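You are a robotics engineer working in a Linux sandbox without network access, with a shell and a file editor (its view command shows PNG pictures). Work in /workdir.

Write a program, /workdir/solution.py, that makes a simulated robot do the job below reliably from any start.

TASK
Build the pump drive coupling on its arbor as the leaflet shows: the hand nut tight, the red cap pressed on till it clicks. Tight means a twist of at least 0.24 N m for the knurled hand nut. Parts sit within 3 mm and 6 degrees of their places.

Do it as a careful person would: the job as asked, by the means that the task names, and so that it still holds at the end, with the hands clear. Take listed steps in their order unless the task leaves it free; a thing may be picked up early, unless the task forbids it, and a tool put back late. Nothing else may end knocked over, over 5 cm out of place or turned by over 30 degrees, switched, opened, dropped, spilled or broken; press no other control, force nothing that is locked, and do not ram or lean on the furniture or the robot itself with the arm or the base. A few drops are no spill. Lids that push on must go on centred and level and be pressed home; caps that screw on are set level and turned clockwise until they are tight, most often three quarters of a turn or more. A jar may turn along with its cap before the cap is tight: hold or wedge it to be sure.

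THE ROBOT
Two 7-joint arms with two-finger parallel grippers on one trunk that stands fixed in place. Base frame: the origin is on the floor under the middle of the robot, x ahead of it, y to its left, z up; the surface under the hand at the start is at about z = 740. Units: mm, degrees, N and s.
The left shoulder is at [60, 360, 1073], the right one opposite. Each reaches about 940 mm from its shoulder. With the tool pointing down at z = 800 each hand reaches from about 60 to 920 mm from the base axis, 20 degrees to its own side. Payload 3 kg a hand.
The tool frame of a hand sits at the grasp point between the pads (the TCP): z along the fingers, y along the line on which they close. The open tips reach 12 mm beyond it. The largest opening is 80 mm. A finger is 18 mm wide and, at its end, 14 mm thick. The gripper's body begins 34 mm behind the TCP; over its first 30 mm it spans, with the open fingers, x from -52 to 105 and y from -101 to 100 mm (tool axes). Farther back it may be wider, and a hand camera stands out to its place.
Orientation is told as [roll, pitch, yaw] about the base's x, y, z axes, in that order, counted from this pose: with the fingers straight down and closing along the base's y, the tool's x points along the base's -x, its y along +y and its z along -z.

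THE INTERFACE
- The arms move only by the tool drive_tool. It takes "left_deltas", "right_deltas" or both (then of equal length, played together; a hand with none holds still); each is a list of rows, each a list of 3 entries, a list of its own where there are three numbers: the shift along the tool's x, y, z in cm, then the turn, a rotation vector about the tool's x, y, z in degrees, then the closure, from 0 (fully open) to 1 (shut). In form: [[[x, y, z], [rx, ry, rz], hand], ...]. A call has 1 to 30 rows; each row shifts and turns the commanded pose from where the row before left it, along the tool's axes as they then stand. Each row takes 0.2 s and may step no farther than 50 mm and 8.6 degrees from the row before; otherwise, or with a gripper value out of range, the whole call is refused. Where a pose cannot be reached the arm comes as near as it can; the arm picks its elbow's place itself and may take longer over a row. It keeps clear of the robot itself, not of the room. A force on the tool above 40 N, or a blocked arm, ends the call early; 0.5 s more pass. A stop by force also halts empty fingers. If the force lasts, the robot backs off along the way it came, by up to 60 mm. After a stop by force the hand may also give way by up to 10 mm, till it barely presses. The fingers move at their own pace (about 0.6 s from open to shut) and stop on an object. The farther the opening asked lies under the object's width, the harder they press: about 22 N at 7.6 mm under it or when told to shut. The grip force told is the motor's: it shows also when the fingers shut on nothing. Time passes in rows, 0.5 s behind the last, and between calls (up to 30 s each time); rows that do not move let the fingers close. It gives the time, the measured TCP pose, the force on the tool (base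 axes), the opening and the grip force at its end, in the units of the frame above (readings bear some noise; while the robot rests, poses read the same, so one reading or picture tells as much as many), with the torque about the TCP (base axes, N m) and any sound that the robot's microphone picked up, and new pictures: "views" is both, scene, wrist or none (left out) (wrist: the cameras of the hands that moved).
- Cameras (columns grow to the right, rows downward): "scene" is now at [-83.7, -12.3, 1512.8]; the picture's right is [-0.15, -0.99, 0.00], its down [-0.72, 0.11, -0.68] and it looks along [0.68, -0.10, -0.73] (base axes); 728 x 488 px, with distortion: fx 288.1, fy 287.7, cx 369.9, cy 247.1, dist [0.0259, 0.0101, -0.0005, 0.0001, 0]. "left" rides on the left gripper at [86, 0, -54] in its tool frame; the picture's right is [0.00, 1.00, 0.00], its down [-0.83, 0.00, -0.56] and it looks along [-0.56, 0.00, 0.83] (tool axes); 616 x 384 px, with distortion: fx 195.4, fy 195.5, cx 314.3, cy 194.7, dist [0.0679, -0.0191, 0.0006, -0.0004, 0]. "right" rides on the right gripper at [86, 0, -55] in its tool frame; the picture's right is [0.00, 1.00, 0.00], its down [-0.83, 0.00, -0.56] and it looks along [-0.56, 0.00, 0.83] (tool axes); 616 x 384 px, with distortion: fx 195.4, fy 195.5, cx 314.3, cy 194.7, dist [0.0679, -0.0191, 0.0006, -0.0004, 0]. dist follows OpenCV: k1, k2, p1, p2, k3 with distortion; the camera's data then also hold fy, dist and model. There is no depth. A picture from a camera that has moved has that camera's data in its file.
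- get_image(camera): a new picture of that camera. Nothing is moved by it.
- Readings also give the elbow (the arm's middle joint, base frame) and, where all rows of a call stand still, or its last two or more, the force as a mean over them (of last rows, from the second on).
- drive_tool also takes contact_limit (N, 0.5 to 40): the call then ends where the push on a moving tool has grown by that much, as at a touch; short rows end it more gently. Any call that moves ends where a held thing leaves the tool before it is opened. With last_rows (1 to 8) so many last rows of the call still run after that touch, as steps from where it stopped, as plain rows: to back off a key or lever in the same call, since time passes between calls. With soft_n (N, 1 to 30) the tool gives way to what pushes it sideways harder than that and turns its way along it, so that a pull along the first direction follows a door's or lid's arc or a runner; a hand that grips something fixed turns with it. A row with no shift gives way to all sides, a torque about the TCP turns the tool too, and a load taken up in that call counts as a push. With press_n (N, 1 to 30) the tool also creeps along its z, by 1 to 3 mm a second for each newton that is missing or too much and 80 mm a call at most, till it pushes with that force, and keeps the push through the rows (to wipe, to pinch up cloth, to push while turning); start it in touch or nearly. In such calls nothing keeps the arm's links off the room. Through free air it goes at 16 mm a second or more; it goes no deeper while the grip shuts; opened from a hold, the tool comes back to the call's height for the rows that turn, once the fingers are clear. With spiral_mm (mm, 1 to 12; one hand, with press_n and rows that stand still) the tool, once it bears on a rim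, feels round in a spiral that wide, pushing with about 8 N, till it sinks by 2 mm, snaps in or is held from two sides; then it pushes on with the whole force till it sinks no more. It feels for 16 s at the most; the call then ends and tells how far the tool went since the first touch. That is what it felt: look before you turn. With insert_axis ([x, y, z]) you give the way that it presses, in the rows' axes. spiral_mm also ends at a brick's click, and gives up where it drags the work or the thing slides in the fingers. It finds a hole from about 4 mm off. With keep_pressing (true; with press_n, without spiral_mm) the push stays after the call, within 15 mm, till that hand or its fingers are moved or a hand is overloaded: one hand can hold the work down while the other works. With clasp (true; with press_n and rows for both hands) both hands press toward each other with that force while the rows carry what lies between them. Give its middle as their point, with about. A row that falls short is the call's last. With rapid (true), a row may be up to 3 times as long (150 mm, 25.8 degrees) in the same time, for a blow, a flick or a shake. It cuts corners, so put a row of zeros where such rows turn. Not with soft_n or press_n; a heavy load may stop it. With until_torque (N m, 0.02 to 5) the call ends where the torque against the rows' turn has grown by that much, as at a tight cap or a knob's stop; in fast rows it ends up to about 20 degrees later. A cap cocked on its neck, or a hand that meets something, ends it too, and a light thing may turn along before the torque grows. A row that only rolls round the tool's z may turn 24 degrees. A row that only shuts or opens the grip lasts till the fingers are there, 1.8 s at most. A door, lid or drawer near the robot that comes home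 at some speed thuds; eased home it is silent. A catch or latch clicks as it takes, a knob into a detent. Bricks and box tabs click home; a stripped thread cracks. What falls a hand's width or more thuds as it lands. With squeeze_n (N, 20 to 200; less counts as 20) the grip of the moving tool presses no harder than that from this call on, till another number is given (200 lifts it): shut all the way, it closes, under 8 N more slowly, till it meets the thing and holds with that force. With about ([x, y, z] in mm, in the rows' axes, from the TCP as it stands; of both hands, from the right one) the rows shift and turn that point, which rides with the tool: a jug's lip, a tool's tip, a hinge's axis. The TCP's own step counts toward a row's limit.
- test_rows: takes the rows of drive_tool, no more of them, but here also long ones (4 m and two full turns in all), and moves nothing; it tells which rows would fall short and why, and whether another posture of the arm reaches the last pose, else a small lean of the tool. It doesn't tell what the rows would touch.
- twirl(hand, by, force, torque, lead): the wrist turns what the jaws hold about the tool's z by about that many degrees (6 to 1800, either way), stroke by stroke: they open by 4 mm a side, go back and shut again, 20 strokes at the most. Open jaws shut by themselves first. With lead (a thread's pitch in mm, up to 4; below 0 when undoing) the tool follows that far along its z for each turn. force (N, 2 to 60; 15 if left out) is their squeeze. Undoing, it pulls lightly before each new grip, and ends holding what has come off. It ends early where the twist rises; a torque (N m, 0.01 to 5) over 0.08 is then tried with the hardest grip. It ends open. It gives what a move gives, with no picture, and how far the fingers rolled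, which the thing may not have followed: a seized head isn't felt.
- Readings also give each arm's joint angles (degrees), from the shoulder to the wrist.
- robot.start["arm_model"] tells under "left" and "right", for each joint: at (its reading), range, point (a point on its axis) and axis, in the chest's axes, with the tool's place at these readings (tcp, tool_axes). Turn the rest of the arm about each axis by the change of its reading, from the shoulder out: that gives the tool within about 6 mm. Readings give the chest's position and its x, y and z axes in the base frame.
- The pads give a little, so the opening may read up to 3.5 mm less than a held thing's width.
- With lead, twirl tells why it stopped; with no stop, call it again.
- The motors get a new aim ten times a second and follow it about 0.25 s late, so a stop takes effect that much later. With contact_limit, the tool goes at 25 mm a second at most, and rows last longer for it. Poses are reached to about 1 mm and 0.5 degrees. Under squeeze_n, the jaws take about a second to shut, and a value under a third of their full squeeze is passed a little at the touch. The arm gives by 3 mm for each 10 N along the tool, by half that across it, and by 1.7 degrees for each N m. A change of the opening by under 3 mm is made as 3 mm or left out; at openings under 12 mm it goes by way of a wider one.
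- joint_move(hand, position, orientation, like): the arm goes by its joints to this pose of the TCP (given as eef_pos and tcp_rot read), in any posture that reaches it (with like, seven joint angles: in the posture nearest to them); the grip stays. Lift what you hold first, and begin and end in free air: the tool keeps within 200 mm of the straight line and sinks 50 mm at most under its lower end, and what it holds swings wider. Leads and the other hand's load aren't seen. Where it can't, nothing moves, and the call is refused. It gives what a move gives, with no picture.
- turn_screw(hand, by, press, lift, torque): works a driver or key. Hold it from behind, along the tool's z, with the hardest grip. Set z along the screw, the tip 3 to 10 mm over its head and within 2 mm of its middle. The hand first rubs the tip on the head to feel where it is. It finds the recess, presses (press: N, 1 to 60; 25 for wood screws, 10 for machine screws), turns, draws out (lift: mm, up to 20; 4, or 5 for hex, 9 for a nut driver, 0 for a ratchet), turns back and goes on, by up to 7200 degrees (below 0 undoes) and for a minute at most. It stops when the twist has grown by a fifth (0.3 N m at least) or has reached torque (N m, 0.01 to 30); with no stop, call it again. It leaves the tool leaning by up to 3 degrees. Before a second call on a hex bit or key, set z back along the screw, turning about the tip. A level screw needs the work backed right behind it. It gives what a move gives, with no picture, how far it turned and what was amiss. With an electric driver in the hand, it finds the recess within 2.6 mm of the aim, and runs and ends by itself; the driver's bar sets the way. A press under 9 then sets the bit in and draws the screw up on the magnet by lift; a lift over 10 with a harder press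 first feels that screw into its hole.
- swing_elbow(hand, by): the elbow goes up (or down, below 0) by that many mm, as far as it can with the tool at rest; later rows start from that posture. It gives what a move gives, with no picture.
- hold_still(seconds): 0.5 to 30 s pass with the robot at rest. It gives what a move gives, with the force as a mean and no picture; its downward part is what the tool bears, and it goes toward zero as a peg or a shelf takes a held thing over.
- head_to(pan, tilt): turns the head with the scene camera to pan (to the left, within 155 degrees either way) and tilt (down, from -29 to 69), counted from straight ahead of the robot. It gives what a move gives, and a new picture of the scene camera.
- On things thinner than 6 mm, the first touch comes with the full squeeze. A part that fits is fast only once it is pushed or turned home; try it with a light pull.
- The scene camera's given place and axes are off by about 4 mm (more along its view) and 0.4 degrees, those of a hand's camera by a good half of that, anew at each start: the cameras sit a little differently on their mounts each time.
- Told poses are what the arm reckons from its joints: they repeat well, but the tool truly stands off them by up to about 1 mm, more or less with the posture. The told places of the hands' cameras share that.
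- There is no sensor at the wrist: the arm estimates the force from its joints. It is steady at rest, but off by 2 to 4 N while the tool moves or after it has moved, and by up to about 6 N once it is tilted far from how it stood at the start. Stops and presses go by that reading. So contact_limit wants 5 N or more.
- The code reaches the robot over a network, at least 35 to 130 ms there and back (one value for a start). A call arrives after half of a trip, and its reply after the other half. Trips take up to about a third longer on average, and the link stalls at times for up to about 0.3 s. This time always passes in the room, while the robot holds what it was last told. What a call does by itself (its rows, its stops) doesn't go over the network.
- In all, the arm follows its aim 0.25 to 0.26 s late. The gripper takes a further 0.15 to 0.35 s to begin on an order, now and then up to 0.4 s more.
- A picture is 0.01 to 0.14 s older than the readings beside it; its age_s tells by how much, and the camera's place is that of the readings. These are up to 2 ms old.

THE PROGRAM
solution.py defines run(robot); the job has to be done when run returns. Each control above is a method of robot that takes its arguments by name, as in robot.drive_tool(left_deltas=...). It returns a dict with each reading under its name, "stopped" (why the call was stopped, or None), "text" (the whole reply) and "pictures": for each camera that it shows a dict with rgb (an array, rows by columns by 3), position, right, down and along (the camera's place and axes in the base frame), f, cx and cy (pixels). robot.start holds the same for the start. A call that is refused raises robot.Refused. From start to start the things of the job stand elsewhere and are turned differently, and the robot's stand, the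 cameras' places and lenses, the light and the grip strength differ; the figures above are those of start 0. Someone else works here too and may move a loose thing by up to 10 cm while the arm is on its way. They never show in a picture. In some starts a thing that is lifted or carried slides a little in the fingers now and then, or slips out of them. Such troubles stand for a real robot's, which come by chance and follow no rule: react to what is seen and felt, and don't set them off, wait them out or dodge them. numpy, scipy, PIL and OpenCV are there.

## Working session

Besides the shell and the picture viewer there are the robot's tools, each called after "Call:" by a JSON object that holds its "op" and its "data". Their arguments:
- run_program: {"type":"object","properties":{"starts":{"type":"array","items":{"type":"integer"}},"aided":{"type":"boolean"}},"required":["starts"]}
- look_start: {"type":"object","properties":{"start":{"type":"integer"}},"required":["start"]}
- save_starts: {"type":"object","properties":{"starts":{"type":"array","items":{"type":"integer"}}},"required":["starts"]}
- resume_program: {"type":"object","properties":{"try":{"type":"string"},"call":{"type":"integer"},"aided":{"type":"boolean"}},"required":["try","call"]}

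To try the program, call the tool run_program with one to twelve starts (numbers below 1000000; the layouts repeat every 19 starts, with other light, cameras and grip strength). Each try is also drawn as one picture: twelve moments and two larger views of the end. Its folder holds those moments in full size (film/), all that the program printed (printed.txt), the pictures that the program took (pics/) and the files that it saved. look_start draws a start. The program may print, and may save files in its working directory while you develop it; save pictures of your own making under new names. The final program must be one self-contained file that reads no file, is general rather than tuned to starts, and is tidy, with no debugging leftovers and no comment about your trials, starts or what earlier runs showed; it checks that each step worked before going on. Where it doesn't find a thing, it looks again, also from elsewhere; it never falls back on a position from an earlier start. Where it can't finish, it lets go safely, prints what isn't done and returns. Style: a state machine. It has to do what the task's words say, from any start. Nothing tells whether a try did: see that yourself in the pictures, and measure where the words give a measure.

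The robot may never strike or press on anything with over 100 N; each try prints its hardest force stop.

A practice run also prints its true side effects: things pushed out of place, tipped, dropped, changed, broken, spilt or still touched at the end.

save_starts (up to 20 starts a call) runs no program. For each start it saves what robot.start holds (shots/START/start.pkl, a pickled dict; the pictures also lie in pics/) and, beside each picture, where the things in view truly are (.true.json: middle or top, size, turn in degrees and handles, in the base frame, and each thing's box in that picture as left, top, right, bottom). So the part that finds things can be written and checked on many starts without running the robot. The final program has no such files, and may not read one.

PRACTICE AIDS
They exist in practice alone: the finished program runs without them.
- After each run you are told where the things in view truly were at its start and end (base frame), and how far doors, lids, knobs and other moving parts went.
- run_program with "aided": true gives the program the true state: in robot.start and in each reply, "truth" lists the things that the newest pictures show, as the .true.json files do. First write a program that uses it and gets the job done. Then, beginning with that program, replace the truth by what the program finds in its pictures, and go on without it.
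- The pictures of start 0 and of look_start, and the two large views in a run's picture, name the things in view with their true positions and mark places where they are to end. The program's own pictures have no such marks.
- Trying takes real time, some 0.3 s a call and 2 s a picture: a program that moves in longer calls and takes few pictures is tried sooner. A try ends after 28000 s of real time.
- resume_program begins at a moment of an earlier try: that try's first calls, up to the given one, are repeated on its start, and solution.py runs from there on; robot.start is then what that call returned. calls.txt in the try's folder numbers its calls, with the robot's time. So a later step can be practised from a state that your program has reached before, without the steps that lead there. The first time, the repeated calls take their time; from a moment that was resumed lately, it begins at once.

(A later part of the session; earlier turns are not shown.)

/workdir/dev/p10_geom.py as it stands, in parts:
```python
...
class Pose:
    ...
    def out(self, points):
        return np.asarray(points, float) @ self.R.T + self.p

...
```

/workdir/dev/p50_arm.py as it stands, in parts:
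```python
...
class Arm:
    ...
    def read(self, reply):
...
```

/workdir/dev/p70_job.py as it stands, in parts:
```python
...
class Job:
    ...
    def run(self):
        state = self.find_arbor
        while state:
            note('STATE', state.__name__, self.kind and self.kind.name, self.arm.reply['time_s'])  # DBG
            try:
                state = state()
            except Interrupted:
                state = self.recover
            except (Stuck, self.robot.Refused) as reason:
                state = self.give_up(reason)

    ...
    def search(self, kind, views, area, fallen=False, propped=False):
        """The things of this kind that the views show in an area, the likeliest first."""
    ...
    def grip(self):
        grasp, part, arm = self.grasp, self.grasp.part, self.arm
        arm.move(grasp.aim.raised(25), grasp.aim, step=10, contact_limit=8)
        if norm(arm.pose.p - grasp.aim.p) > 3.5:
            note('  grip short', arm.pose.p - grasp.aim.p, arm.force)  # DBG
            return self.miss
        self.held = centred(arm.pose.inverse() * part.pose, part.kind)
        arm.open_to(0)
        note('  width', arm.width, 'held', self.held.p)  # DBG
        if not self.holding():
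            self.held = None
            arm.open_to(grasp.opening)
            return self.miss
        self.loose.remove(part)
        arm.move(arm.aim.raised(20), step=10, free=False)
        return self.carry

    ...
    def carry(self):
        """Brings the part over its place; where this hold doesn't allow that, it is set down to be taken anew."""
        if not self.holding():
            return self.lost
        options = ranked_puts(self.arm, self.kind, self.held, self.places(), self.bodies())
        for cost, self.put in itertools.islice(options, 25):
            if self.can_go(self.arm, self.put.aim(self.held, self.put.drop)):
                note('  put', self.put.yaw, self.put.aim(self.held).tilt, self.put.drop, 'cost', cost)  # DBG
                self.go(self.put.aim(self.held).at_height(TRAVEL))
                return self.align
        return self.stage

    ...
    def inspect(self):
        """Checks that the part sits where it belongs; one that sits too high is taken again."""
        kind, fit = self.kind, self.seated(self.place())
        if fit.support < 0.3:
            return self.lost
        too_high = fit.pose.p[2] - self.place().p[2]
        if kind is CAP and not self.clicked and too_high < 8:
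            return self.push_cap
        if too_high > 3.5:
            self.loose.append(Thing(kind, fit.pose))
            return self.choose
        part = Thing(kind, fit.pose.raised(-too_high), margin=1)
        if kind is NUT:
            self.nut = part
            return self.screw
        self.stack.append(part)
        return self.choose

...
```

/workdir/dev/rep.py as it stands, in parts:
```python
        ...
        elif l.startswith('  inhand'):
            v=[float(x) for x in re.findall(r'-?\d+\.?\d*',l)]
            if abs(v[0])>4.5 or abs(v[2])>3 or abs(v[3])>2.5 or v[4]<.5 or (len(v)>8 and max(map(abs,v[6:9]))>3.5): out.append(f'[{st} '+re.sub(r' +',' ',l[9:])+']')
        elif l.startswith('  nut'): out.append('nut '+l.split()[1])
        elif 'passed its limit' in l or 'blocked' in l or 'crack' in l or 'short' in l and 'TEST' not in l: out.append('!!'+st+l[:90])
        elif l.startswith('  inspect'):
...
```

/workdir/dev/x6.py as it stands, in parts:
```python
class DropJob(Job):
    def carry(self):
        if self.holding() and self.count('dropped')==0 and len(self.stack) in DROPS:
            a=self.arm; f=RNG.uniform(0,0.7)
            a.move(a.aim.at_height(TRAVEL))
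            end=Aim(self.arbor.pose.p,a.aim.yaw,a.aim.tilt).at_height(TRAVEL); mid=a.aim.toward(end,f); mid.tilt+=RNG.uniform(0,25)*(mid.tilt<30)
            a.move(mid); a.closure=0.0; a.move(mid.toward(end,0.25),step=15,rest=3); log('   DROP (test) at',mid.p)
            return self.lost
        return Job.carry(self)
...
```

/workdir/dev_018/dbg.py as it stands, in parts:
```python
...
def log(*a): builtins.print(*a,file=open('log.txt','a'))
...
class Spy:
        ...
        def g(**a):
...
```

Call:
{"op": "run_program", "data": {"starts": [1,2,3,6], "aided": true}}

```text
start 1: the program crashed; ended at 1492 s after 694 calls; force stops 0; side effects: none; picture: runs/026_start1/film.png
truly, at the start (base frame, mm): drive pin middle [668.0, 287.0, 762.0], turned 124.0 degrees; coupling bush middle [602.0, -383.0, 757.0], turned 82.0 degrees; drive pin middle [727.0, 101.0, 762.0], turned 77.0 degrees; coupling bush middle [765.0, 42.0, 757.0], turned 19.0 degrees; drive pin middle [391.0, 250.0, 762.0], turned 34.0 degrees; coupling bush middle [596.0, -103.0, 757.0], turned 10.0 degrees; drive pin middle [797.0, 278.0, 762.0], turned -138.0 degrees; coupling bush middle [720.0, -79.0, 757.0], turned -109.0 degrees; square-bore drive hub middle [523.0, 192.0, 753.0], turned -150.0 degrees; spacer collar middle [514.0, -18.0, 745.0], turned -149.0 degrees; pump-side hub middle [713.0, -210.0, 756.0], turned 161.0 degrees; thrust washer middle [487.0, -248.0, 754.0], turned -95.0 degrees; knurled hand nut middle [494.0, -135.0, 748.0], turned -141.0 degrees; thread guard cap middle [626.0, 216.0, 747.0], turned -179.0 degrees; pin rack middle [725.0, 290.0, 750.0], turned -90.0 degrees; washer stand middle [487.0, -248.0, 746.0], turned -95.0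 degrees
truly, at the end (base frame, mm): coupling bush middle [662.0, 9.0, 793.0], turned 11.0 degrees; drive pin middle [660.0, 62.0, 788.0], turned -101.0 degrees; coupling bush middle [660.0, 62.0, 793.0], turned -172.0 degrees; drive pin middle [609.0, 61.0, 788.0], turned 28.0 degrees; coupling bush middle [609.0, 9.0, 793.0], turned 22.0 degrees; drive pin middle [609.0, 9.0, 788.0], turned -55.0 degrees; coupling bush middle [609.0, 61.0, 793.0], turned -139.0 degrees; square-bore drive hub middle [635.0, 35.0, 777.0], turned -179.0 degrees; pump-side hub middle [635.0, 35.0, 816.0], turned -180.0 degrees; thrust washer middle [635.0, 35.0, 834.0], turned 78.0 degrees; knurled hand nut middle [494.0, -135.0, 748.0], turned -141.0 degrees; thread guard cap middle [626.0, 216.0, 747.0], turned -179.0 degrees; pin rack middle [725.0, 290.0, 750.0], turned -90.0 degrees; inlet dust cap middle [565.0, 610.0, 748.0], turned -90.0 degrees; wide clamping sleeve middle [565.0, 685.0, 756.0], turned -90.0 degrees
Traceback (most recent call last):
  File "solution.py", line 1857, in run
    DropJob(Spy(robot)).run()
    ~~~~~~~~~~~~~~~~~~~~~~~^^
  File "solution.py", line 1198, in run
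    state = state()
  File "solution.py", line 1440, in take_stock
    self.holders += self.search(RACK, self.views, area)[:1]
                    ~~~~~~~~~~~^^^^^^^^^^^^^^^^^^^^^^^^
  File "solution.py", line 1365, in search
    things = [Thing(kind, fit.pose, fit.support) for fit in find(views, kind, spots, rests, bodies, tries, propped)]
                                                            ~~~~^^^^^^^^^^^^^^^^^^^^^^^^^^^^^^^^^^^^^^^^^^^^^^^^^^^
  File "solution.py", line 685, in find
    poses = [pose for alike in rests for pose in likely_places(paint_map, kind, spots, alike, tries)]
                                                 ~~~~~~~~~~~~~^^^^^^^^^^^^^^^^^^^^^^^^^^^^^^^^^^^^^^
  File "solution.py", line 616, in likely_places
    places, scores = paint_map.cover(kind, spots + rest.p, rest.R)
                     ~~~~~~~~~~~~~~~^^^^^^^^^^^^^^^^^^^^^^^^^^^^^^
  File "solution.py", line 549, in cover
    total += self.share(places + point)
             ~~~~~~~~~~^^^^^^^^^^^^^^^^
  File "solution.py", line 539, in share
    paint, depth = view.sample(layer, view.project(points)).T
                   ~~~~~~~~~~~^^^^^^^^^^^^^^^^^^^^^^^^^^^^^
  File "solution.py", line 393, in sample
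    values = cv2.remap(image, grid, None, cv2.INTER_LINEAR, borderMode=cv2.BORDER_REPLICATE)
cv2.error: OpenCV(4.12.0) /io/opencv/modules/imgproc/src/imgwarp.cpp:1703: error: (-215:Assertion failed) !_map1.empty() in function 'remap'

start 2: the program ran to its end; ended at 1391 s after 570 calls; force stops 0; side effects: none; picture: runs/026_start2/film.png
truly, at the start (base frame, mm): drive pin middle [757.0, 47.0, 762.0], turned 89.0 degrees; coupling bush middle [680.0, -341.0, 757.0], turned -133.0 degrees; drive pin middle [756.0, 13.0, 762.0], turned -37.0 degrees; coupling bush middle [573.0, -290.0, 757.0], turned -111.0 degrees; drive pin middle [570.0, 137.0, 762.0], turned 133.0 degrees; coupling bush middle [789.0, -252.0, 757.0], turned 0.0 degrees; drive pin middle [788.0, 124.0, 762.0], turned -86.0 degrees; coupling bush middle [783.0, -379.0, 757.0], turned -70.0 degrees; square-bore drive hub middle [836.0, 267.0, 753.0], turned -60.0 degrees; spacer collar middle [590.0, 83.0, 745.0], turned -165.0 degrees; pump-side hub middle [428.0, -91.0, 756.0], turned -134.0 degrees; thrust washer middle [501.0, -370.0, 754.0], turned -60.0 degrees; knurled hand nut middle [658.0, -278.0, 748.0], turned 156.0 degrees; thread guard cap middle [454.0, 85.0, 747.0], turned 34.0 degrees; washer stand middle [501.0, -370.0, 746.0], turned -60.0 degrees; pin rack middle [725.0, 190.0, 750.0], turned -90.0 degrees
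truly, at the end (base frame, mm): drive pin middle [823.0, 9.0, 746.0], turned 0.0 degrees; coupling bush middle [680.0, -341.0, 757.0], turned -133.0 degrees; drive pin middle [661.0, -38.0, 788.0], turned -146.0 degrees; coupling bush middle [573.0, -290.0, 757.0], turned -111.0 degrees; drive pin middle [784.0, 98.0, 746.0], turned -152.0 degrees; coupling bush middle [789.0, -252.0, 757.0], turned 0.0 degrees; drive pin middle [662.0, -90.0, 788.0], turned -71.0 degrees; coupling bush middle [783.0, -379.0, 757.0], turned -70.0 degrees; square-bore drive hub middle [635.0, -65.0, 777.0], turned 92.0 degrees; spacer collar middle [635.0, -65.0, 795.0], turned -58.0 degrees; pump-side hub middle [428.0, -91.0, 756.0], turned -134.0 degrees; thrust washer middle [501.0, -370.0, 754.0], turned -60.0 degrees; knurled hand nut middle [658.0, -278.0, 748.0], turned 156.0 degrees; thread guard cap middle [454.0, 85.0, 747.0], turned 34.0 degrees
Not done: pin, pin, bush, bush, bush, bush, pump hub, washer, nut, cap (8 tries to find the part where a hand can take it failed).

start 3: the program ran to its end; ended at 1654 s after 682 calls; force stops 0; side effects: none; picture: runs/026_start3/film.png
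truly, at the start (base frame, mm): drive pin middle [632.0, 63.0, 762.0], turned -21.0 degrees; coupling bush middle [772.0, -164.0, 757.0], turned -131.0 degrees; drive pin middle [701.0, 61.0, 762.0], turned -102.0 degrees; coupling bush middle [708.0, -290.0, 757.0], turned 6.0 degrees; drive pin middle [574.0, 355.0, 762.0], turned 177.0 degrees; coupling bush middle [795.0, -344.0, 757.0], turned 18.0 degrees; drive pin middle [631.0, 101.0, 762.0], turned 66.0 degrees; coupling bush middle [791.0, -412.0, 757.0], turned -135.0 degrees; square-bore drive hub middle [524.0, 30.0, 753.0], turned 54.0 degrees; spacer collar middle [543.0, 244.0, 745.0], turned 135.0 degrees; pump-side hub middle [515.0, -211.0, 756.0], turned -157.0 degrees; thrust washer middle [702.0, -420.0, 754.0], turned -76.0 degrees; knurled hand nut middle [743.0, -227.0, 748.0], turned 120.0 degrees; thread guard cap middle [665.0, 132.0, 747.0], turned -151.0 degrees; pin rack middle [775.0, 190.0, 750.0], turned -90.0 degrees
truly, at the end (base frame, mm): drive pin middle [659.0, -92.0, 788.0], turned -130.0 degrees; coupling bush middle [772.0, -164.0, 757.0], turned -131.0 degrees; drive pin middle [712.0, -90.0, 788.0], turned 29.0 degrees; coupling bush middle [708.0, -290.0, 757.0], turned 6.0 degrees; drive pin middle [710.0, -38.0, 788.0], turned -100.0 degrees; coupling bush middle [795.0, -344.0, 757.0], turned 18.0 degrees; drive pin middle [661.0, -24.0, 782.0], turned -167.0 degrees; coupling bush middle [791.0, -412.0, 757.0], turned -135.0 degrees; square-bore drive hub middle [685.0, -65.0, 777.0], turned 2.0 degrees; spacer collar middle [685.0, -64.0, 795.0], turned -59.0 degrees; pump-side hub middle [515.0, -211.0, 756.0], turned -157.0 degrees; thrust washer middle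 [702.0, -420.0, 754.0], turned -76.0 degrees; knurled hand nut middle [743.0, -227.0, 748.0], turned 120.0 degrees; thread guard cap middle [665.0, 132.0, 747.0], turned -151.0 degrees
Not done: pin, bush, bush, bush, bush, pump hub, washer, nut, cap (8 tries to find the part where a hand can take it failed).

start 6: the program ran to its end; ended at 959 s after 411 calls; force stops 0; side effects: none; picture: runs/026_start6/film.png
truly, at the start (base frame, mm): drive pin middle [650.0, 278.0, 762.0], turned -104.0 degrees; coupling bush middle [543.0, 18.0, 757.0], turned 41.0 degrees; drive pin middle [765.0, 6.0, 762.0], turned 105.0 degrees; coupling bush middle [531.0, -53.0, 757.0], turned -46.0 degrees; drive pin middle [822.0, 208.0, 762.0], turned -9.0 degrees; coupling bush middle [711.0, -275.0, 757.0], turned 63.0 degrees; drive pin middle [490.0, -62.0, 762.0], turned -140.0 degrees; coupling bush middle [804.0, -375.0, 757.0], turned 0.0 degrees; square-bore drive hub middle [614.0, 135.0, 753.0], turned -87.0 degrees; spacer collar middle [482.0, 0.0, 745.0], turned 98.0 degrees; pump-side hub middle [575.0, -215.0, 756.0], turned 72.0 degrees; thrust washer middle [544.0, -348.0, 754.0], turned -73.0 degrees; knurled hand nut middle [752.0, -196.0, 748.0], turned -91.0 degrees; thread guard cap middle [578.0, 232.0, 747.0], turned -81.0 degrees; pin rack middle [725.0, 190.0, 750.0], turned -90.0 degrees; washer stand middle [544.0, -348.0, 746.0], turned -73.0 degrees
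truly, at the end (base frame, mm): drive pin middle [650.0, 278.0, 762.0], turned -104.0 degrees; coupling bush middle [543.0, 18.0, 757.0], turned 41.0 degrees; drive pin middle [765.0, 6.0, 762.0], turned 105.0 degrees; coupling bush middle [531.0, -53.0, 757.0], turned -46.0 degrees; drive pin middle [822.0, 208.0, 762.0], turned -9.0 degrees; coupling bush middle [711.0, -275.0, 757.0], turned 63.0 degrees; drive pin middle [490.0, -62.0, 762.0], turned -140.0 degrees; coupling bush middle [804.0, -375.0, 757.0], turned 0.0 degrees; square-bore drive hub middle [634.0, 48.0, 759.0], turned -94.0 degrees; spacer collar middle [482.0, 0.0, 745.0], turned 98.0 degrees; pump-side hub middle [575.0, -215.0, 756.0], turned 72.0 degrees; thrust washer middle [544.0, -348.0, 754.0], turned -73.0 degrees; knurled hand nut middle [752.0, -196.0, 748.0], turned -91.0 degrees; thread guard cap middle [578.0, 232.0, 747.0], turned -81.0 degrees
Not done: drive hub, collar, pin, pin, pin, pin, bush, bush, bush, bush, pump hub, washer, nut, cap (8 tries to find the part where a hand can take it failed).
```

```bash
cd /workdir; cat > dev/tl.py <<'E'
"""compact timeline: tl.py run [from-state-regex] [max chars]"""
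import sys,re
L=open(f'/workdir/runs/{sys.argv[1]}/log.txt').read().split('\n'); out=[]; kind=''
for l in L:
    l=re.sub(r' +',' ',l).replace('[ ','[').replace(' ]',']')
    if l.startswith('STATE'):
        p=l.split(); k=' '.join(p[2:-1]); s=p[1]
        if s=='choose' and out and out[-1].startswith(('insp','nut')) or k!=kind: out.append('\n#'+k)
        kind=k
        if s in('survey','study','miss','lost','recover','stage','push_cap','find_arbor'): out.append(s.upper())
    elif 'DROP (test)' in l: out.append('DROP')
    elif 'DROP' in l and 'test' not in l: out.append('drop')
    elif 'TILTED' in l:
        t=eval(l.split('TILTED')[1]); s=f"T({t['name'].split()[-1]} {[int(x) for x in t['centre']]} {t['tilt']})"
        if s not in out: out.append(s)
    elif l.startswith(' stock '+kind+' [') and 'err' in l:
        m=re.search(r'\] -?\d+ (\S+) err \[(.*)\] tilt (\d+)',l); e=max(abs(float(x)) for x in m[2].split())
        if e>3.5 or float(m[1])<.6 or m[3]!='0': out.append(f's({m[1]} e{e:.0f} t{m[3]})')
    elif l.startswith(' study'):
        m=re.search(r'\] (\d+) \[(.*?)\] (\S+)( err \[(.*)\] tilt (\d+))?',l); out.append(f'st(l{m[1]} {m[3]} e[{m[5]}] t{m[6]})')
    elif l.startswith(' grasp'):
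        p=l.split(']')[1].split(); out.append(f'g({l.split()[1][0]} y{float(p[0]):.0f} t{p[1]} c{float(p[-3]):.0f})')
    elif l.startswith(' close'):
        v=[float(x) for x in re.findall(r'-?\d+\.?\d*',l)]
        if v[4]<.55 or (len(v)>8 and max(map(abs,v[6:9]))>2.8): out.append(f'close({v[4]} e{v[6:9]})')
    elif l.startswith(' put'):
        p=l.split()
        if abs(float(p[2]))>20: out.append(f'p(t{float(p[2]):.0f})')
    elif l.startswith(' inhand'):
        v=[float(x) for x in re.findall(r'-?\d+\.?\d*',l)]
        if abs(v[0])>4.5 or abs(v[2])>3 or abs(v[3])>2.5 or v[4]<.5 or (len(v)>8 and max(map(abs,v[6:9]))>3.2): out.append('ih('+l[8:]+')')
    elif l.startswith(' spiral'): out.append('sp>'+l.split()[1])
    elif l.startswith(' inspect'):
        v=[float(x) for x in re.findall(r'-?\d+\.?\d*',l)]; out.append('insp'+(f'(z{v[2]} s{v[4]} n{v[5]:.0f} t{v[9:10]})' if abs(v[2])>1.8 or v[4]<.5 else ''))
    elif l.startswith((' nut',' grip short',' set down',' push',' elbow')) : out.append(l.strip()[:60])
    elif 'passed its limit' in l or 'blocked' in l or 'crack' in l or 'TEST' in l: out.append('!!'+l[:90])
s=' '.join(out); print(sys.argv[1],s[:int(sys.argv[2]) if len(sys.argv)>2 else 3000])
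E
for s in 1 2 3 6; do python3 dev/tl.py 026_start$s 2200; done
```

```text
026_start1 
#drive hub FIND_ARBOR g(l y-80 t45 c13) drop DROP LOST SURVEY STUDY st(l0 0.78 e[0.6 -0.4 -0.3] t0) g(l y-80 t45 c13) p(t45) insp 
#collar g(l y-20 t0 c14) drop DROP LOST SURVEY s(0.84 e1 t180) T(collar [575, -10, 755] 180) g(r y60 t0 c25) insp 
#pin g(l y-60 t15 c10) drop DROP LOST SURVEY s(0.6 e1 t90) T(pin [455, 242, 746] 90) T(collar [635, 35, 795] 180) g(l y-10 t15 c10) insp 
#pin g(l y-150 t15 c10) insp 
#pin g(l y-160 t15 c10) drop DROP LOST SURVEY s(0.57 e3 t90) s(0.47 e3 t90) T(pin [664, 107, 756] 90) STUDY st(l90 0.68 e[0.2 1. -0.1] t90) g(l y-53 t45 c14) close(0.43 e[1.4, 1.1, -0.1]) p(t-45) ih([4.15 -0.42 0.02] 0.06 0.84 43 err [1.3 -4.1 1.] tilt 1) sp>6.7 insp 
#pin STUDY st(l90 0.53 e[4.9 -13. -0.2] t90) g(l y27 t45 c44) close(0.54 e[2.3, -11.5, -0.2]) MISS SURVEY s(0.34 e1 t90) T(pin [666, 105, 756] 90) STUDY st(l90 0.33 e[1. -0.5 -0.2] t90) g(l y27 t45 c51) p(t-45) insp 
#bush g(l y-130 t15 c10) drop DROP LOST SURVEY s(0.91 e1 t180) T(bush [658, -84, 757] 180) T(pin [609, 9, 788] 180) g(r y40 t15 c11) insp 
#bush g(l y-140 t15 c12) insp 
#bush g(r y150 t15 c10) insp 
#bush g(r y110 t15 c12) drop DROP LOST SURVEY s(0.71 e0 t90) T(bush [662, -81, 752] 90) STUDY st(l90 0.78 e[-0.1 2.3 0.3] t90) g(r y-70 t45 c19) p(t-45) insp 
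#pump hub g(r y130 t45 c12) drop DROP LOST SURVEY T(bush [609, 9, 793] 180) STUDY st(l0 0.78 e[-0.1 2. -0.3] t0) g(r y130 t45 c12) p(t45) sp>0.5 insp 
#washer g(r y-10 t0 c10) drop DROP LOST SURVEY s(0.54 e6 t156) T(washer [494, -226, 748] 156) STUDY st(l0 0.77 e[0.2 1.8 0.] t156) g(l y-100 t15 c16) insp(z9.91 s0.5 n72 t[180.0]) 
#washer STUDY st(l0 0.83 e[0.5 -0.2 -0.1] t180) g(l y-50 t0 c21) insp(z89.85 s0.31 n48 t[180.0]) 
#nut g(r y70 t0 c15) close(0.0 e[-0.1, -0.1, -0.1]) MISS SURVEY
026_start2 
#drive hub FIND_ARBOR g(l y-170 t45 c18) DROP LOST SURVEY s(0.32 e13 t14) T(pin [823, 9, 746] 90) T(hub [728, 78, 766] 14) STUDY st(l0 0.76 e[0.8 -0.4 -1.4] t14) g(l y90 t45 c23) p(t45) insp 
#collar g(l y-100 t0 c14) drop DROP LOST SURVEY s(0.74 e1 t180) T(collar [583, 2, 755] 180) g(r y150 t15 c23) insp 
#pin g(r y130 t15 c10) drop DROP LOST SURVEY s(0.71 e3 t90) s(0.64 e4 t90) T(pin [784, 98, 746] 90) T(collar [635, -65, 795] 180) g(r y170 t15 c13) insp 
#pin g(l y-40 t0 c21) ih([-4.63 0.35 2.3] -0.03 0.8 21 err [-2.6 2.5 1.6] tilt 1) sp>11.5 sp>3.2 insp(z0.18 s0.49 n22 t[0.0]) 
#pin STUDY st(l90 0.58 e[-3.5 -6.5 -0.1] t90) g(l y-60 t-8 c115) close(0.2 e[-2.7, -5.7, -0.1]) MISS SURVEY s(0.75 e2 t90) s(0.56 e43 t90) SURVEY s(0.52 e9 t90) s(0.51 e203 t90) SURVEY s(0.57 e7 t90) s(0.46 e44 t90) SURVEY s(0.54 e1 t90) s(0.45 e40 t90) SURVEY s(0.83 e1 t90) s(0.44 e204 t90) SURVEY s(0.81 e2 t90) s(0.51 e51 t90) SURVEY s(0.55 e7 t90) s(0.46 e203 t90) SURVEY s(0.55 e6 t90) s(0.43 e40 t90) SURVEY
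026_start3 
#drive hub FIND_ARBOR g(r y120 t45 c14) drop DROP LOST SURVEY STUDY st(l0 0.76 e[0.1 -0.5 0.] t0) g(r y170 t45 c15) p(t45) insp 
#collar g(l y-60 t15 c16) drop DROP LOST SURVEY s(0.93 e0 t180) T(pin [648, 96, 746] 90) T(collar [588, 97, 745] 180) g(r y140 t0 c16) insp 
#pin g(r y110 t15 c13) drop DROP LOST SURVEY s(0.77 e2 t90) s(0.62 e1 t90) T(pin [682, 51, 746] 90) T(collar [685, -64, 795] 180) g(l y-50 t15 c16) close(0.51 e[-0.8, -0.7, -0.5]) insp 
#pin g(r y170 t15 c18) insp 
#pin STUDY st(l90 0.65 e[-1.5 -4.4 -0.1] t90) g(l y-195 t45 c17) close(0.7 e[-1.6, -4.2, -0.1]) drop DROP LOST SURVEY s(0.72 e1 t90) s(0.55 e3 t90) T(pin [686, 94, 746] 90) T(pin [662, -23, 782] 90) STUDY st(l90 0.43 e[1.3 0.1 0.2] t90) STUDY st(l90 0.61 e[-1.1 -3.4 -0.1] t90) g(r y173 t45 c33) close(0.44 e[-0.3, -5.3, -0.1]) p(t-45) ih([4.05 -1.18 0.16] 0.01 0.76 51 err [3.8 4. 0.8] tilt 180) sp>7.6 ih([-0.66 -0.05 3.28] 0.01 0.76 48 err [4.2 3.8 0.6] tilt 177) sp>-0.3 insp 
#pin SURVEY s(0.38 e152 t0) T(pin [659, -92, 788] 180) T(pin [661, -24, 782] 90) SURVEY s(0.42 e182 t0) SURVEY s(0.45 e274 t90) STUDY st(l90 0.39 e[66.2 304.7 -42.1] t0) SURVEY s(0.48 e182 t0) SURVEY s(0.28 e156 t0) SURVEY s(0.38 e183 t0) SURVEY s(0.38 e163 t0) STUDY st(l90 0.47 e[64.5 150.1 -42.1] t0) g(l y-180 t45 c22) close(0.68 e[63.7, 151.6, -42.1]) grip short [-0.45 0.06 18.37] [0.1 0.9 -1.4] MISS SURVEY s(0.42 e182 t0) SURVEY
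026_start6 
#drive hub FIND_ARBOR g(l y-130 t45 c14) DROP LOST SURVEY s(0.23 e38 t7) T(hub [634, 48, 759] 7) STUDY SURVEY SURVEY SURVEY s(0.2 e38 t7) STUDY st(l0 0.21 e[-8.6 -35.7 3.9] t7) SURVEY SURVEY SURVEY SURVEY SURVEY
```

```bash
cd /workdir; sed -n '/STATE study washer/,$p' runs/026_start1/log.txt | grep -v "   pic\|   nb" | cut -c1-200 | head -70
```

```text
STATE study washer 1287.8
  study [-2.19  1.4   6.24] 0 [0.05 0.42 0.91] 0.77 err [0.2 1.8 0. ] tilt 156
STATE choose washer 1319.4
  grasp left [ 494.65 -219.9   758.17] -100.0 15 o 53 tip -2 0 0 0 cost 16.05 q3 19.0
STATE approach washer 1297.9
  close [ 0.28 -2.65 -0.06] 3.69 0.79 93 err [ 0.4 -0.8 -0. ] tilt 156
STATE grip washer 1344.0
  width 30.7 held [-3.23  0.   12.42]
STATE carry washer 1349.0
  put -75 15.77 8.0 cost 6.29
STATE align washer 1353.3
  register [-0.04  0.05  0.44] 1.0 87
  inhand [ 1.   -0.07 -1.24] -0.03 0.79 88 err [ 0.1 -2.3 -1.9] tilt 178
STATE insert washer 1357.6
  down 7.7 False [-0.2 -0.5 -0.9] [ 0.35 -0.68]
STATE release washer 1361.1
STATE inspect washer 1364.3
  register [ 0.07  0.02 -0.02] 0.98 106
  inspect [-0.3   1.95  9.91] -0.01 0.5 72 err [-0.1  1.6  5.3] tilt 180
STATE choose washer 1364.3
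STATE study washer 1364.3
  study [ 0.54 -1.84 -5.46] 0 [-0. -0.  1.] 0.83 err [ 0.5 -0.2 -0.1] tilt 180
STATE choose washer 1390.4
  grasp left [635.42  34.76 845.25] -50.0 0 o 53 tip 1.2 0 0 0 cost 21.44 q3 8.8
STATE approach washer 1390.4
  close [-0.03  0.02  0.01] 0.2 0.9 42 err [ 0.4 -0.2 -0.1] tilt 180
STATE grip washer 1404.7
  width 30.2 held [-0.01  0.   13.64]
STATE carry washer 1409.4
  put -75 0.1 8.0 cost 5.26
STATE align washer 1412.4
  register [ 0.19 -0.08 -0.2 ] 0.99 134
  inhand [ 0.85  0.21 -0.12] 0.04 0.81 87 err [ 0.5 -1.3 -0.9] tilt 180
STATE insert washer 1416.5
  down 8.0 False [-1.3 -0.1  1.3] [-0.1  -0.24]
STATE release washer 1420.3
STATE inspect washer 1423.4
  register [-0.13 -0.18  0.08] 0.98 146
  register [-0.79  0.14 -0.24] 0.91 177
  register [ 0.8  -0.26  0.19] 0.95 212
  register [0.42 0.13 0.2 ] 0.9 139
  register [-0.54  0.47 -0.14] 0.96 67
  inspect [-0.19  0.06 89.85] 0.56 0.31 48 err [-0.  -0.1 -2.9] tilt 180
STATE choose nut 1447.5
  grasp right [ 493.87 -135.05  755.99] 70.0 0 o 57 tip 4 0 0 0 cost 15.34 q3 15.3
STATE approach nut 1336.6
  close [0. 0. 0.] 0.0 0.0 0 err [-0.1 -0.1 -0.1] tilt 0
STATE miss nut 1460.8
STATE survey nut 1463.0
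STATE take_stock nut 1491.6
```

```bash
cd /workdir; ls; ls dev runs | head -120; wc -l dev/p*.py; cat mk.sh
```

```text
__pycache__
dev
dev_018
dev_old
mk.sh
pics
runs
shots
solution.py
start0
summ.py
summ2.py
dev:
al.py
cs.py
dbg.py
dims.py
dv.py
e1.py
e2.py
e3.py
e4.py
ed.py
fs.py
fs2.py
geo.py
k1.py
k2.py
layouts.pkl
lib0.py
meas0.py
mont.py
mounts.pkl
mounts2.pkl
p00_head.py
p10_geom.py
p20_models.py
p30_view.py
p40_find.py
p50_arm.py
p60_plan.py
p70_job.py
pins.py
rep.py
rod.py
rod2.py
st.py
sv.py
t1.py
t10.py
t11.py
t12.py
t13.py
t2.py
t3.py
t5.py
t6.py
t7.py
t8.py
t9.py
tl.py
truth.py
v1.py
v2.py
v3.py
x1.py
x2.py
x3.py
x3b.py
x4.py
x5.py
x6.py
xlib.py

runs:
002_start0
003_start0
004_start0
005_start12
005_start13
005_start15
005_start4
006_start0
007_start0
008_start0
009_start0
010_start0
011_start0
012_start19
012_start20
012_start21
012_start22
012_start23
012_start24
012_start25
012_start26
012_start27
012_start28
013_start29
013_start30
013_start31
013_start32
013_start33
013_start34
013_start35
013_start36
013_start37
014_start0
015_start0
016_start0
017_start1
017_start2
017_start3
017_start4
017_start5
017_start6
018_start10
018_start11
018_start12
018_start13
018_start14
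018_start16
018_start17
018_start18
018_start4
018_start7
018_start8
018_start9
019_start15
020_start4
020_start5
021_start0
   12 dev/p00_head.py
  233 dev/p10_geom.py
   97 dev/p20_models.py
  184 dev/p30_view.py
  222 dev/p40_find.py
  185 dev/p50_arm.py
  227 dev/p60_plan.py
  641 dev/p70_job.py
   35 dev/pins.py
 1836 total
#!/bin/sh
# ./mk.sh        development build;  ./mk.sh final   clean build;  ./mk.sh xN   experiment
cd /workdir
case "$1" in
final) cat dev/p[0-9][0-9]_*.py | grep -v '# DBG' > solution.py;;
"") cat dev/p[0-9][0-9]_*.py dev/dbg.py > solution.py;;
*) cat dev/p[0-9][0-9]_*.py dev/dbg.py dev/$1.py > solution.py;;
esac
python3 -m py_compile solution.py
```

```bash
cd /workdir; cat dev/p00*.py dev/p10*.py dev/p20*.py
```

```text
"""Builds the pump drive coupling on its arbor."""

import collections
import functools
import heapq
import itertools

import cv2
import numpy as np
from scipy.spatial.transform import Rotation


# ---------------------------------------------------------------- geometry

UP = np.array([0.0, 0.0, 1.0])
FINGERS_DOWN = np.diag([-1.0, 1.0, -1.0])


def turn(vector):
    """Rotation matrix of a rotation vector in degrees."""
    return Rotation.from_rotvec(np.asarray(vector, float), degrees=True).as_matrix()


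def rotvec(matrix):
    return Rotation.from_matrix(matrix).as_rotvec(degrees=True)


def wrap(angle, period=360.0):
    return (angle + period / 2) % period - period / 2


def heading(vector):
    return float(np.degrees(np.arctan2(vector[1], vector[0])))


def flat(angle):
    """Level unit vector with this heading."""
    return np.array([np.cos(np.radians(angle)), np.sin(np.radians(angle)), 0.0])


def norm(vector):
    return float(np.linalg.norm(vector))


def attitude(yaw, tilt=0.0):
    """Tool axes for a yaw and a tilt about the closing line; a tilt above 0 raises the camera."""
    (x, y, _), (c, s, _) = flat(yaw), flat(tilt)
    return np.array([[-x * c, -y, -x * s], [-y * c, x, -y * s], [s, 0.0, -c]])


class Pose:
    """A frame: its origin p and its axes R."""

    def __init__(self, p, R=None):
        self.p = np.array(p, float)
        self.R = np.eye(3) if R is None else np.array(R, float)

    def __mul__(self, other):
        return Pose(self.out(other.p), self.R @ other.R)

    def inverse(self):
        return Pose(-self.R.T @ self.p, self.R.T)

    def out(self, points):
        return np.asarray(points, float) @ self.R.T + self.p

    def into(self, points):
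        return (np.asarray(points, float) - self.p) @ self.R

    def shifted(self, shift):
        return Pose(self.p + shift, self.R)

    def raised(self, height):
        return self.shifted(height * UP)

    def nudged(self, six):
        """Shifted and turned along its own axes."""
        return self * Pose(six[:3], turn(six[3:]))

    @property
    def yaw(self):
        return heading(self.R[:, 0])


def upright(x, y, z, yaw=0.0):
    return Pose([x, y, z], turn([0, 0, yaw]))


def outside(one, other):
    """The distance from a corner's inside, given those from its two faces."""
    return np.where((one > 0) & (other > 0), np.sqrt(one * one + other * other), np.maximum(one, other))


class Solid:
    """A cylinder (one size: its radius) or a box (two half sizes) that stands along z.

    A hole only adds its rim to what is seen. lean shears the solid along x as it rises.
    """

    def __init__(self, size, z0, z1, at=(0.0, 0.0), hole=False, foot=True, lean=0.0):
        self.round = np.isscalar(size)
        self.half = np.array([size, size] if self.round else size, float)
        self.z0, self.z1, self.at = z0, z1, np.array(at, float)
        self.hole, self.foot, self.lean = hole, foot, np.array([lean, 0.0])

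    def across(self, points):
        return points[..., :2] - self.at - self.lean * points[..., 2:]

    def spot(self, xy, z):
        return np.c_[xy + self.at + self.lean * z, np.full(len(xy), z)]

    def distance(self, points):
        """Distance of points from the solid, below 0 inside it."""
        z = points[..., 2]
        x, y = points[..., 0] - self.at[0] - self.lean[0] * z, points[..., 1] - self.at[1]
        if self.round:
            side = np.sqrt(x * x + y * y) - self.half[0]
        else:
            side = outside((np.abs(x) - self.half[0]) / np.hypot(1, self.lean[0]), np.abs(y) - self.half[1])
        return outside(side, np.maximum(self.z0 - z, z - self.z1))

    def blocks(self, points, eye, grow):
        """How far the sight from the eye to each point gets, as a share of the way, past the solid grown by so much."""
        xy, half = self.across(points), self.half + grow
        ray = np.c_[self.across(eye) - xy, eye[2] - points[:, 2]]
        ray = np.where(np.abs(ray) < 1e-9, 1e-9, ray)
        a, b = (self.z0 - grow - points[:, 2]) / ray[:, 2], (self.z1 + grow - points[:, 2]) / ray[:, 2]
        enter, leave = np.maximum(np.minimum(a, b), 0), np.minimum(np.maximum(a, b), 1)
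        if self.round:
            square = (ray[:, :2] ** 2).sum(1)
            middle = -(xy * ray[:, :2]).sum(1) / square
            root = np.sqrt(np.maximum(middle ** 2 - ((xy ** 2).sum(1) - half[0] ** 2) / square, 0))
            enter, leave = np.maximum(enter, middle - root), np.minimum(leave, middle + root)
        else:
            a, b = (-half - xy) / ray[:, :2], (half - xy) / ray[:, :2]
            enter, leave = np.maximum(enter, np.minimum(a, b).max(1)), np.minimum(leave, np.maximum(a, b).min(1))
        return np.where(enter < leave, 1 - leave, 1.0)

    def rim(self, step, grow=0.0):
        """Points round the solid's section, grown by so much, and the normals there."""
        half = np.maximum(self.half + grow, 0.01)
        if self.round:
            angle = np.linspace(0, 2 * np.pi, 4 * max(2, int(np.ceil(1.6 * half[0] / step))), endpoint=False)
            normal = np.c_[np.cos(angle), np.sin(angle)]
            return half[0] * normal, normal
        rim, normal = [], []
        for face in np.array([[1, 0], [0, 1], [-1, 0], [0, -1]]):
            along = np.abs(face[::-1])
            shares = np.linspace(-1, 1, 1 + int(np.ceil(2 * (along @ half) / step)))
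            rim.append(face * half + shares[:, None] * along * half)
            normal.append(np.tile(face, (len(shares), 1)))
        return np.vstack(rim), np.vstack(normal).astype(float)

    def skin(self, step, grow=0.0):
        """Points all over the surface of the solid, grown by so much."""
        low, high = self.z0 - grow, max(self.z1 + grow, self.z0 - grow)
        points = [self.spot(self.rim(step, grow)[0], z)
                  for z in np.linspace(low, high, 1 + int(np.ceil((high - low) / step)))]
        for inset in np.arange(step, self.half.min() + grow + step / 2, step):
            points += [self.spot(self.rim(step, grow - inset)[0], z) for z in (low, high)]
        return np.vstack(points)

    def outline(self, eye, step):
        """Points on the edges as seen from the eye, and the edges' directions there."""
        rim, normal = self.rim(step)
        away = self.across(eye)
        if not self.round:
            corners = np.array([[1, 1], [1, -1], [-1, 1], [-1, -1]]) * self.half
            clear = (np.abs(rim) < self.half - 1).any(1)
            rim, normal = rim[clear], normal[clear]
        elif norm(away) > 1.3 * self.half[0]:
            side = np.arctan2(away[1], away[0]) + np.array([-1, 1]) * np.arccos(self.half[0] / norm(away))
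            corners = self.half[0] * np.c_[np.cos(side), np.sin(side)]
        else:
            corners = np.zeros((0, 2))
        along = np.c_[-normal[:, 1], normal[:, 0], np.zeros(len(rim))]
        points = [self.spot(rim, z) for z in (self.z1, self.z0)[:1 + self.foot]]
        ways = [along] * len(points)
        if not self.hole:
            for z in np.arange(self.z0 + 2, self.z1 - 1.9, step):
                points.append(self.spot(corners, z))
                ways.append(np.tile(np.r_[self.lean, 1], (len(corners), 1)))
        return np.vstack(points), np.vstack(ways)


class Body:
    """Solids at a pose, and the room that a hand has to leave round them."""

    def __init__(self, solids, pose, margin=0.0):
        self.shape, self.pose, self.margin = solids, pose, margin
        self.solids = [solid for solid in solids if not solid.hole]
        corners = np.vstack([solid.spot(np.array([-solid.half, solid.half]), z)
                             for solid in self.solids for z in (solid.z0, solid.z1)])
        self.middle, self.half = (corners.max(0) + corners.min(0)) / 2, np.ptp(corners, axis=0) / 2

    def distance(self, points):
        local = self.pose.into(points)
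        return np.min([solid.distance(local) for solid in self.solids], axis=0)


def clearance(points, bodies, plenty=20.0):
    """The least room between the points and the bodies' margins, up to plenty."""
    room, (x, y, z) = plenty, points.T.copy()
    for body in bodies:
        middle, half = body.pose.out(body.middle), np.abs(body.pose.R) @ body.half + room + body.margin
        near = (np.abs(z - middle[2]) < half[2]) & (np.abs(x - middle[0]) < half[0]) & (np.abs(y - middle[1]) < half[1])
        if near.any():
            room = min(room, body.distance(points[near]).min() - body.margin)
        if room <= 0:
            break
    return room


def sight(points, eye, bodies, grow):
    """How far the sight from the eye to each point gets past the bodies, as a share of the way."""
    share = np.ones(len(points))
    for body in bodies:
        local, local_eye = body.pose.into(points), body.pose.into(eye)
        for solid in body.solids:
            share = np.minimum(share, solid.blocks(local, local_eye, grow))
    return share


def hidden(points, eye, bodies, grow):
    return sight(points, eye, bodies, grow) < 1


def cheapest_first(options, *checks):
    """Yields (cost, option) pairs from the cheapest up. Each check adds to a cost, and runs only when it has to."""
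    queue = [(cost, k, 0, option) for k, (cost, option) in enumerate(options) if cost < np.inf]
    heapq.heapify(queue)
    while queue:
        cost, k, done, option = heapq.heappop(queue)
        if done == len(checks):
            yield cost, option
            continue
        cost += checks[done](option)
        if cost < np.inf:
            heapq.heappush(queue, (cost, k, done + 1, option))


def grid(xs, ys, z):
    return np.stack(np.meshgrid(xs, ys, [z], indexing="ij"), -1).reshape(-1, 3).astype(float)


# ---------------------------------------------------------------- the kit and the hand (mm)

BENCH = 740.0
PIN_CIRCLE = 37.0
HOLE_ANGLES = (45, 135, 225, 315)
HOLES = [PIN_CIRCLE * flat(angle)[:2] for angle in HOLE_ANGLES]
ARBOR_TIP = 127.0


class Kind:
    """What a thing looks like and, for a part, how it is handled.

    period: the turn after which it looks the same (0: round).
    leans: the angles of its axis at which it may come to rest; flips: both its ends are alike.
    grip: the width that the jaws meet; tips: how high above its foot the fingers may end, the best first.
    seat: the height of its foot when it is home; entry: that of the top of what it goes on or into.
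    fall: how far it may slide down by itself after the jaws let go.
    """

    def __init__(self, name, paint, solids, period=0, leans=(0,), flips=False, grip=0.0, tips=(), seat=0.0,
                 entry=ARBOR_TIP, fall=0.0):
        self.name, self.paint, self.solids, self.period = name, paint, solids, period
        self.leans, self.flips = leans, flips
        self.grip, self.tips, self.seat, self.fall = grip, tips, seat, fall
        self.hover = entry - seat + 12
        base = solids[0]
        self.radius = norm(base.half) if not base.round else base.half[0]
        self.height = max(solid.z1 for solid in solids)
        inner = base.skin(min(self.radius / 3, 30), -min(2.0, (base.z1 - base.z0) / 2))
        inner = inner[inner[:, 2] < 45]
        for solid in solids[1:]:
            if solid.z1 >= base.z1 and (solid.hole or solid.z0 >= base.z1):
                inner = inner[solid.distance(inner * [1, 1, 0] + solid.z1 * UP) > 1]
        self.inner = inner[np.random.default_rng(0).permutation(len(inner))[:32]]
        self.outer = base.spot(base.rim(self.radius / 2, 8)[0], 0.0)

    def middle(self, pose):
        return pose.out(self.height / 2 * UP)

    def reversed(self, pose):
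        """The same place, taken up end for end."""
        return pose * Pose(self.height * UP, turn([180, 0, 0]))

    def depth(self, lean):
        """How far it reaches below its middle when its axis leans by so much."""
        return np.abs(flat(lean)) @ [self.height / 2, self.radius, 0]

    def resting(self, lean=0.0, yaw=0.0):
        """Its pose at rest on the origin."""
        axes = turn([0, 0, yaw]) @ turn([0, lean, 0])
        return Pose(self.depth(lean) * UP - self.height / 2 * axes[:, 2], axes)


ARBOR = Kind("arbor", "slate", [Solid((61.9, 79.9), 0, 9.6), Solid(29.8, 9.6, 23.2), Solid((10, 10), 23.2, 46.5),
                                Solid(7.75, 46.5, 88.2), Solid(5.8, 88.2, 126.2)], period=180)
RACK = Kind("pin rack", "grey", [Solid((20, 82), 0, 20)]
            + [Solid(6.5, 0, 20, (0, y), hole=True) for y in (-63, -21, 21, 63)], period=180)
STAND = Kind("washer stand", "grey", [Solid((20, 24), 0, 3), Solid((20, 8), 3, 12)], period=180)
LEAFLET = Kind("leaflet", "grey", [Solid((2, 210), 0, 263, (2, 0), lean=0.53), Solid((95, 210), 0, 3, (98, 0)),
                                   Solid((2, 210), 0, 263, (191, 0), lean=-0.18)], period=360)

DRIVE_HUB = Kind("drive hub", "grey", [Solid(51.85, 0, 11.6), Solid(19.8, 11.6, 25.6, foot=False),
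                                       Solid((10.6, 10.6), 0, 25.6, hole=True)]
                 + [Solid(6.5, 0, 11.6, at, hole=True) for at in HOLES],
                 period=90, grip=40, tips=(14,), seat=24, fall=2)
COLLAR = Kind("collar", "brass", [Solid(17.5, 0, 9.8), Solid(8.9, 0, 9.8, hole=True)],
              leans=(0, 90), flips=True, grip=35, tips=(2,), seat=50, fall=34)
PIN = Kind("pin", "edges", [Solid(5.9, 0, 43)],
           leans=(0, 90), flips=True, grip=12, tips=(15, 28), seat=26, entry=36, fall=2)
BUSH = Kind("bush", "orange", [Solid(11.7, 0, 33), Solid(6.4, 0, 33, hole=True)],
            leans=(0, 90), flips=True, grip=23, tips=(9, 18, 14), seat=36, entry=70, fall=8)
PUMP_HUB = Kind("pump hub", "blue", [Solid(51.8, 0, 11.6), Solid(19.9, 11.6, 31.4, foot=False),
                                     Solid(8.4, 0, 31.4, hole=True)]
                + [Solid(13.5, 0, 11.6, at, hole=True) for at in HOLES],
                period=90, grip=40, tips=(14, 19), seat=60, fall=4)
WASHER = Kind("washer", "black", [Solid(15.8, 0, 3.6), Solid(6.4, 0, 3.6, hole=True)],
              grip=31, tips=(-2, 1.2), seat=92, fall=8)
NUT = Kind("nut", "brass", [Solid(16.9, 4, 15.8), Solid(10.9, 0, 4), Solid(5.95, 0, 15.8, hole=True)],
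           leans=(0, 90, 180), grip=35, tips=(4,), seat=106.5, fall=2)
CAP = Kind("cap", "red", [Solid(8.2, 0, 13.3), Solid(5.8, 0, 11, hole=True)],
           leans=(0, 90, 180), grip=16, tips=(2,), seat=116)

ORDER = [DRIVE_HUB, COLLAR] + 4 * [PIN] + 4 * [BUSH] + [PUMP_HUB, WASHER, NUT, CAP]


def fingers(width):
    """The two fingers at this opening, in the tool's frame."""
    solids = []
    for side in (-1, 1):
        solids.append(Solid((9, 7), -10, 12, (0, side * (width / 2 + 7))))
        solids.append(Solid((11, 12), -40, -10, (0, side * (width / 2 + 15))))
    return solids


PALM = [Solid((23, 102), -126, -34)]
```

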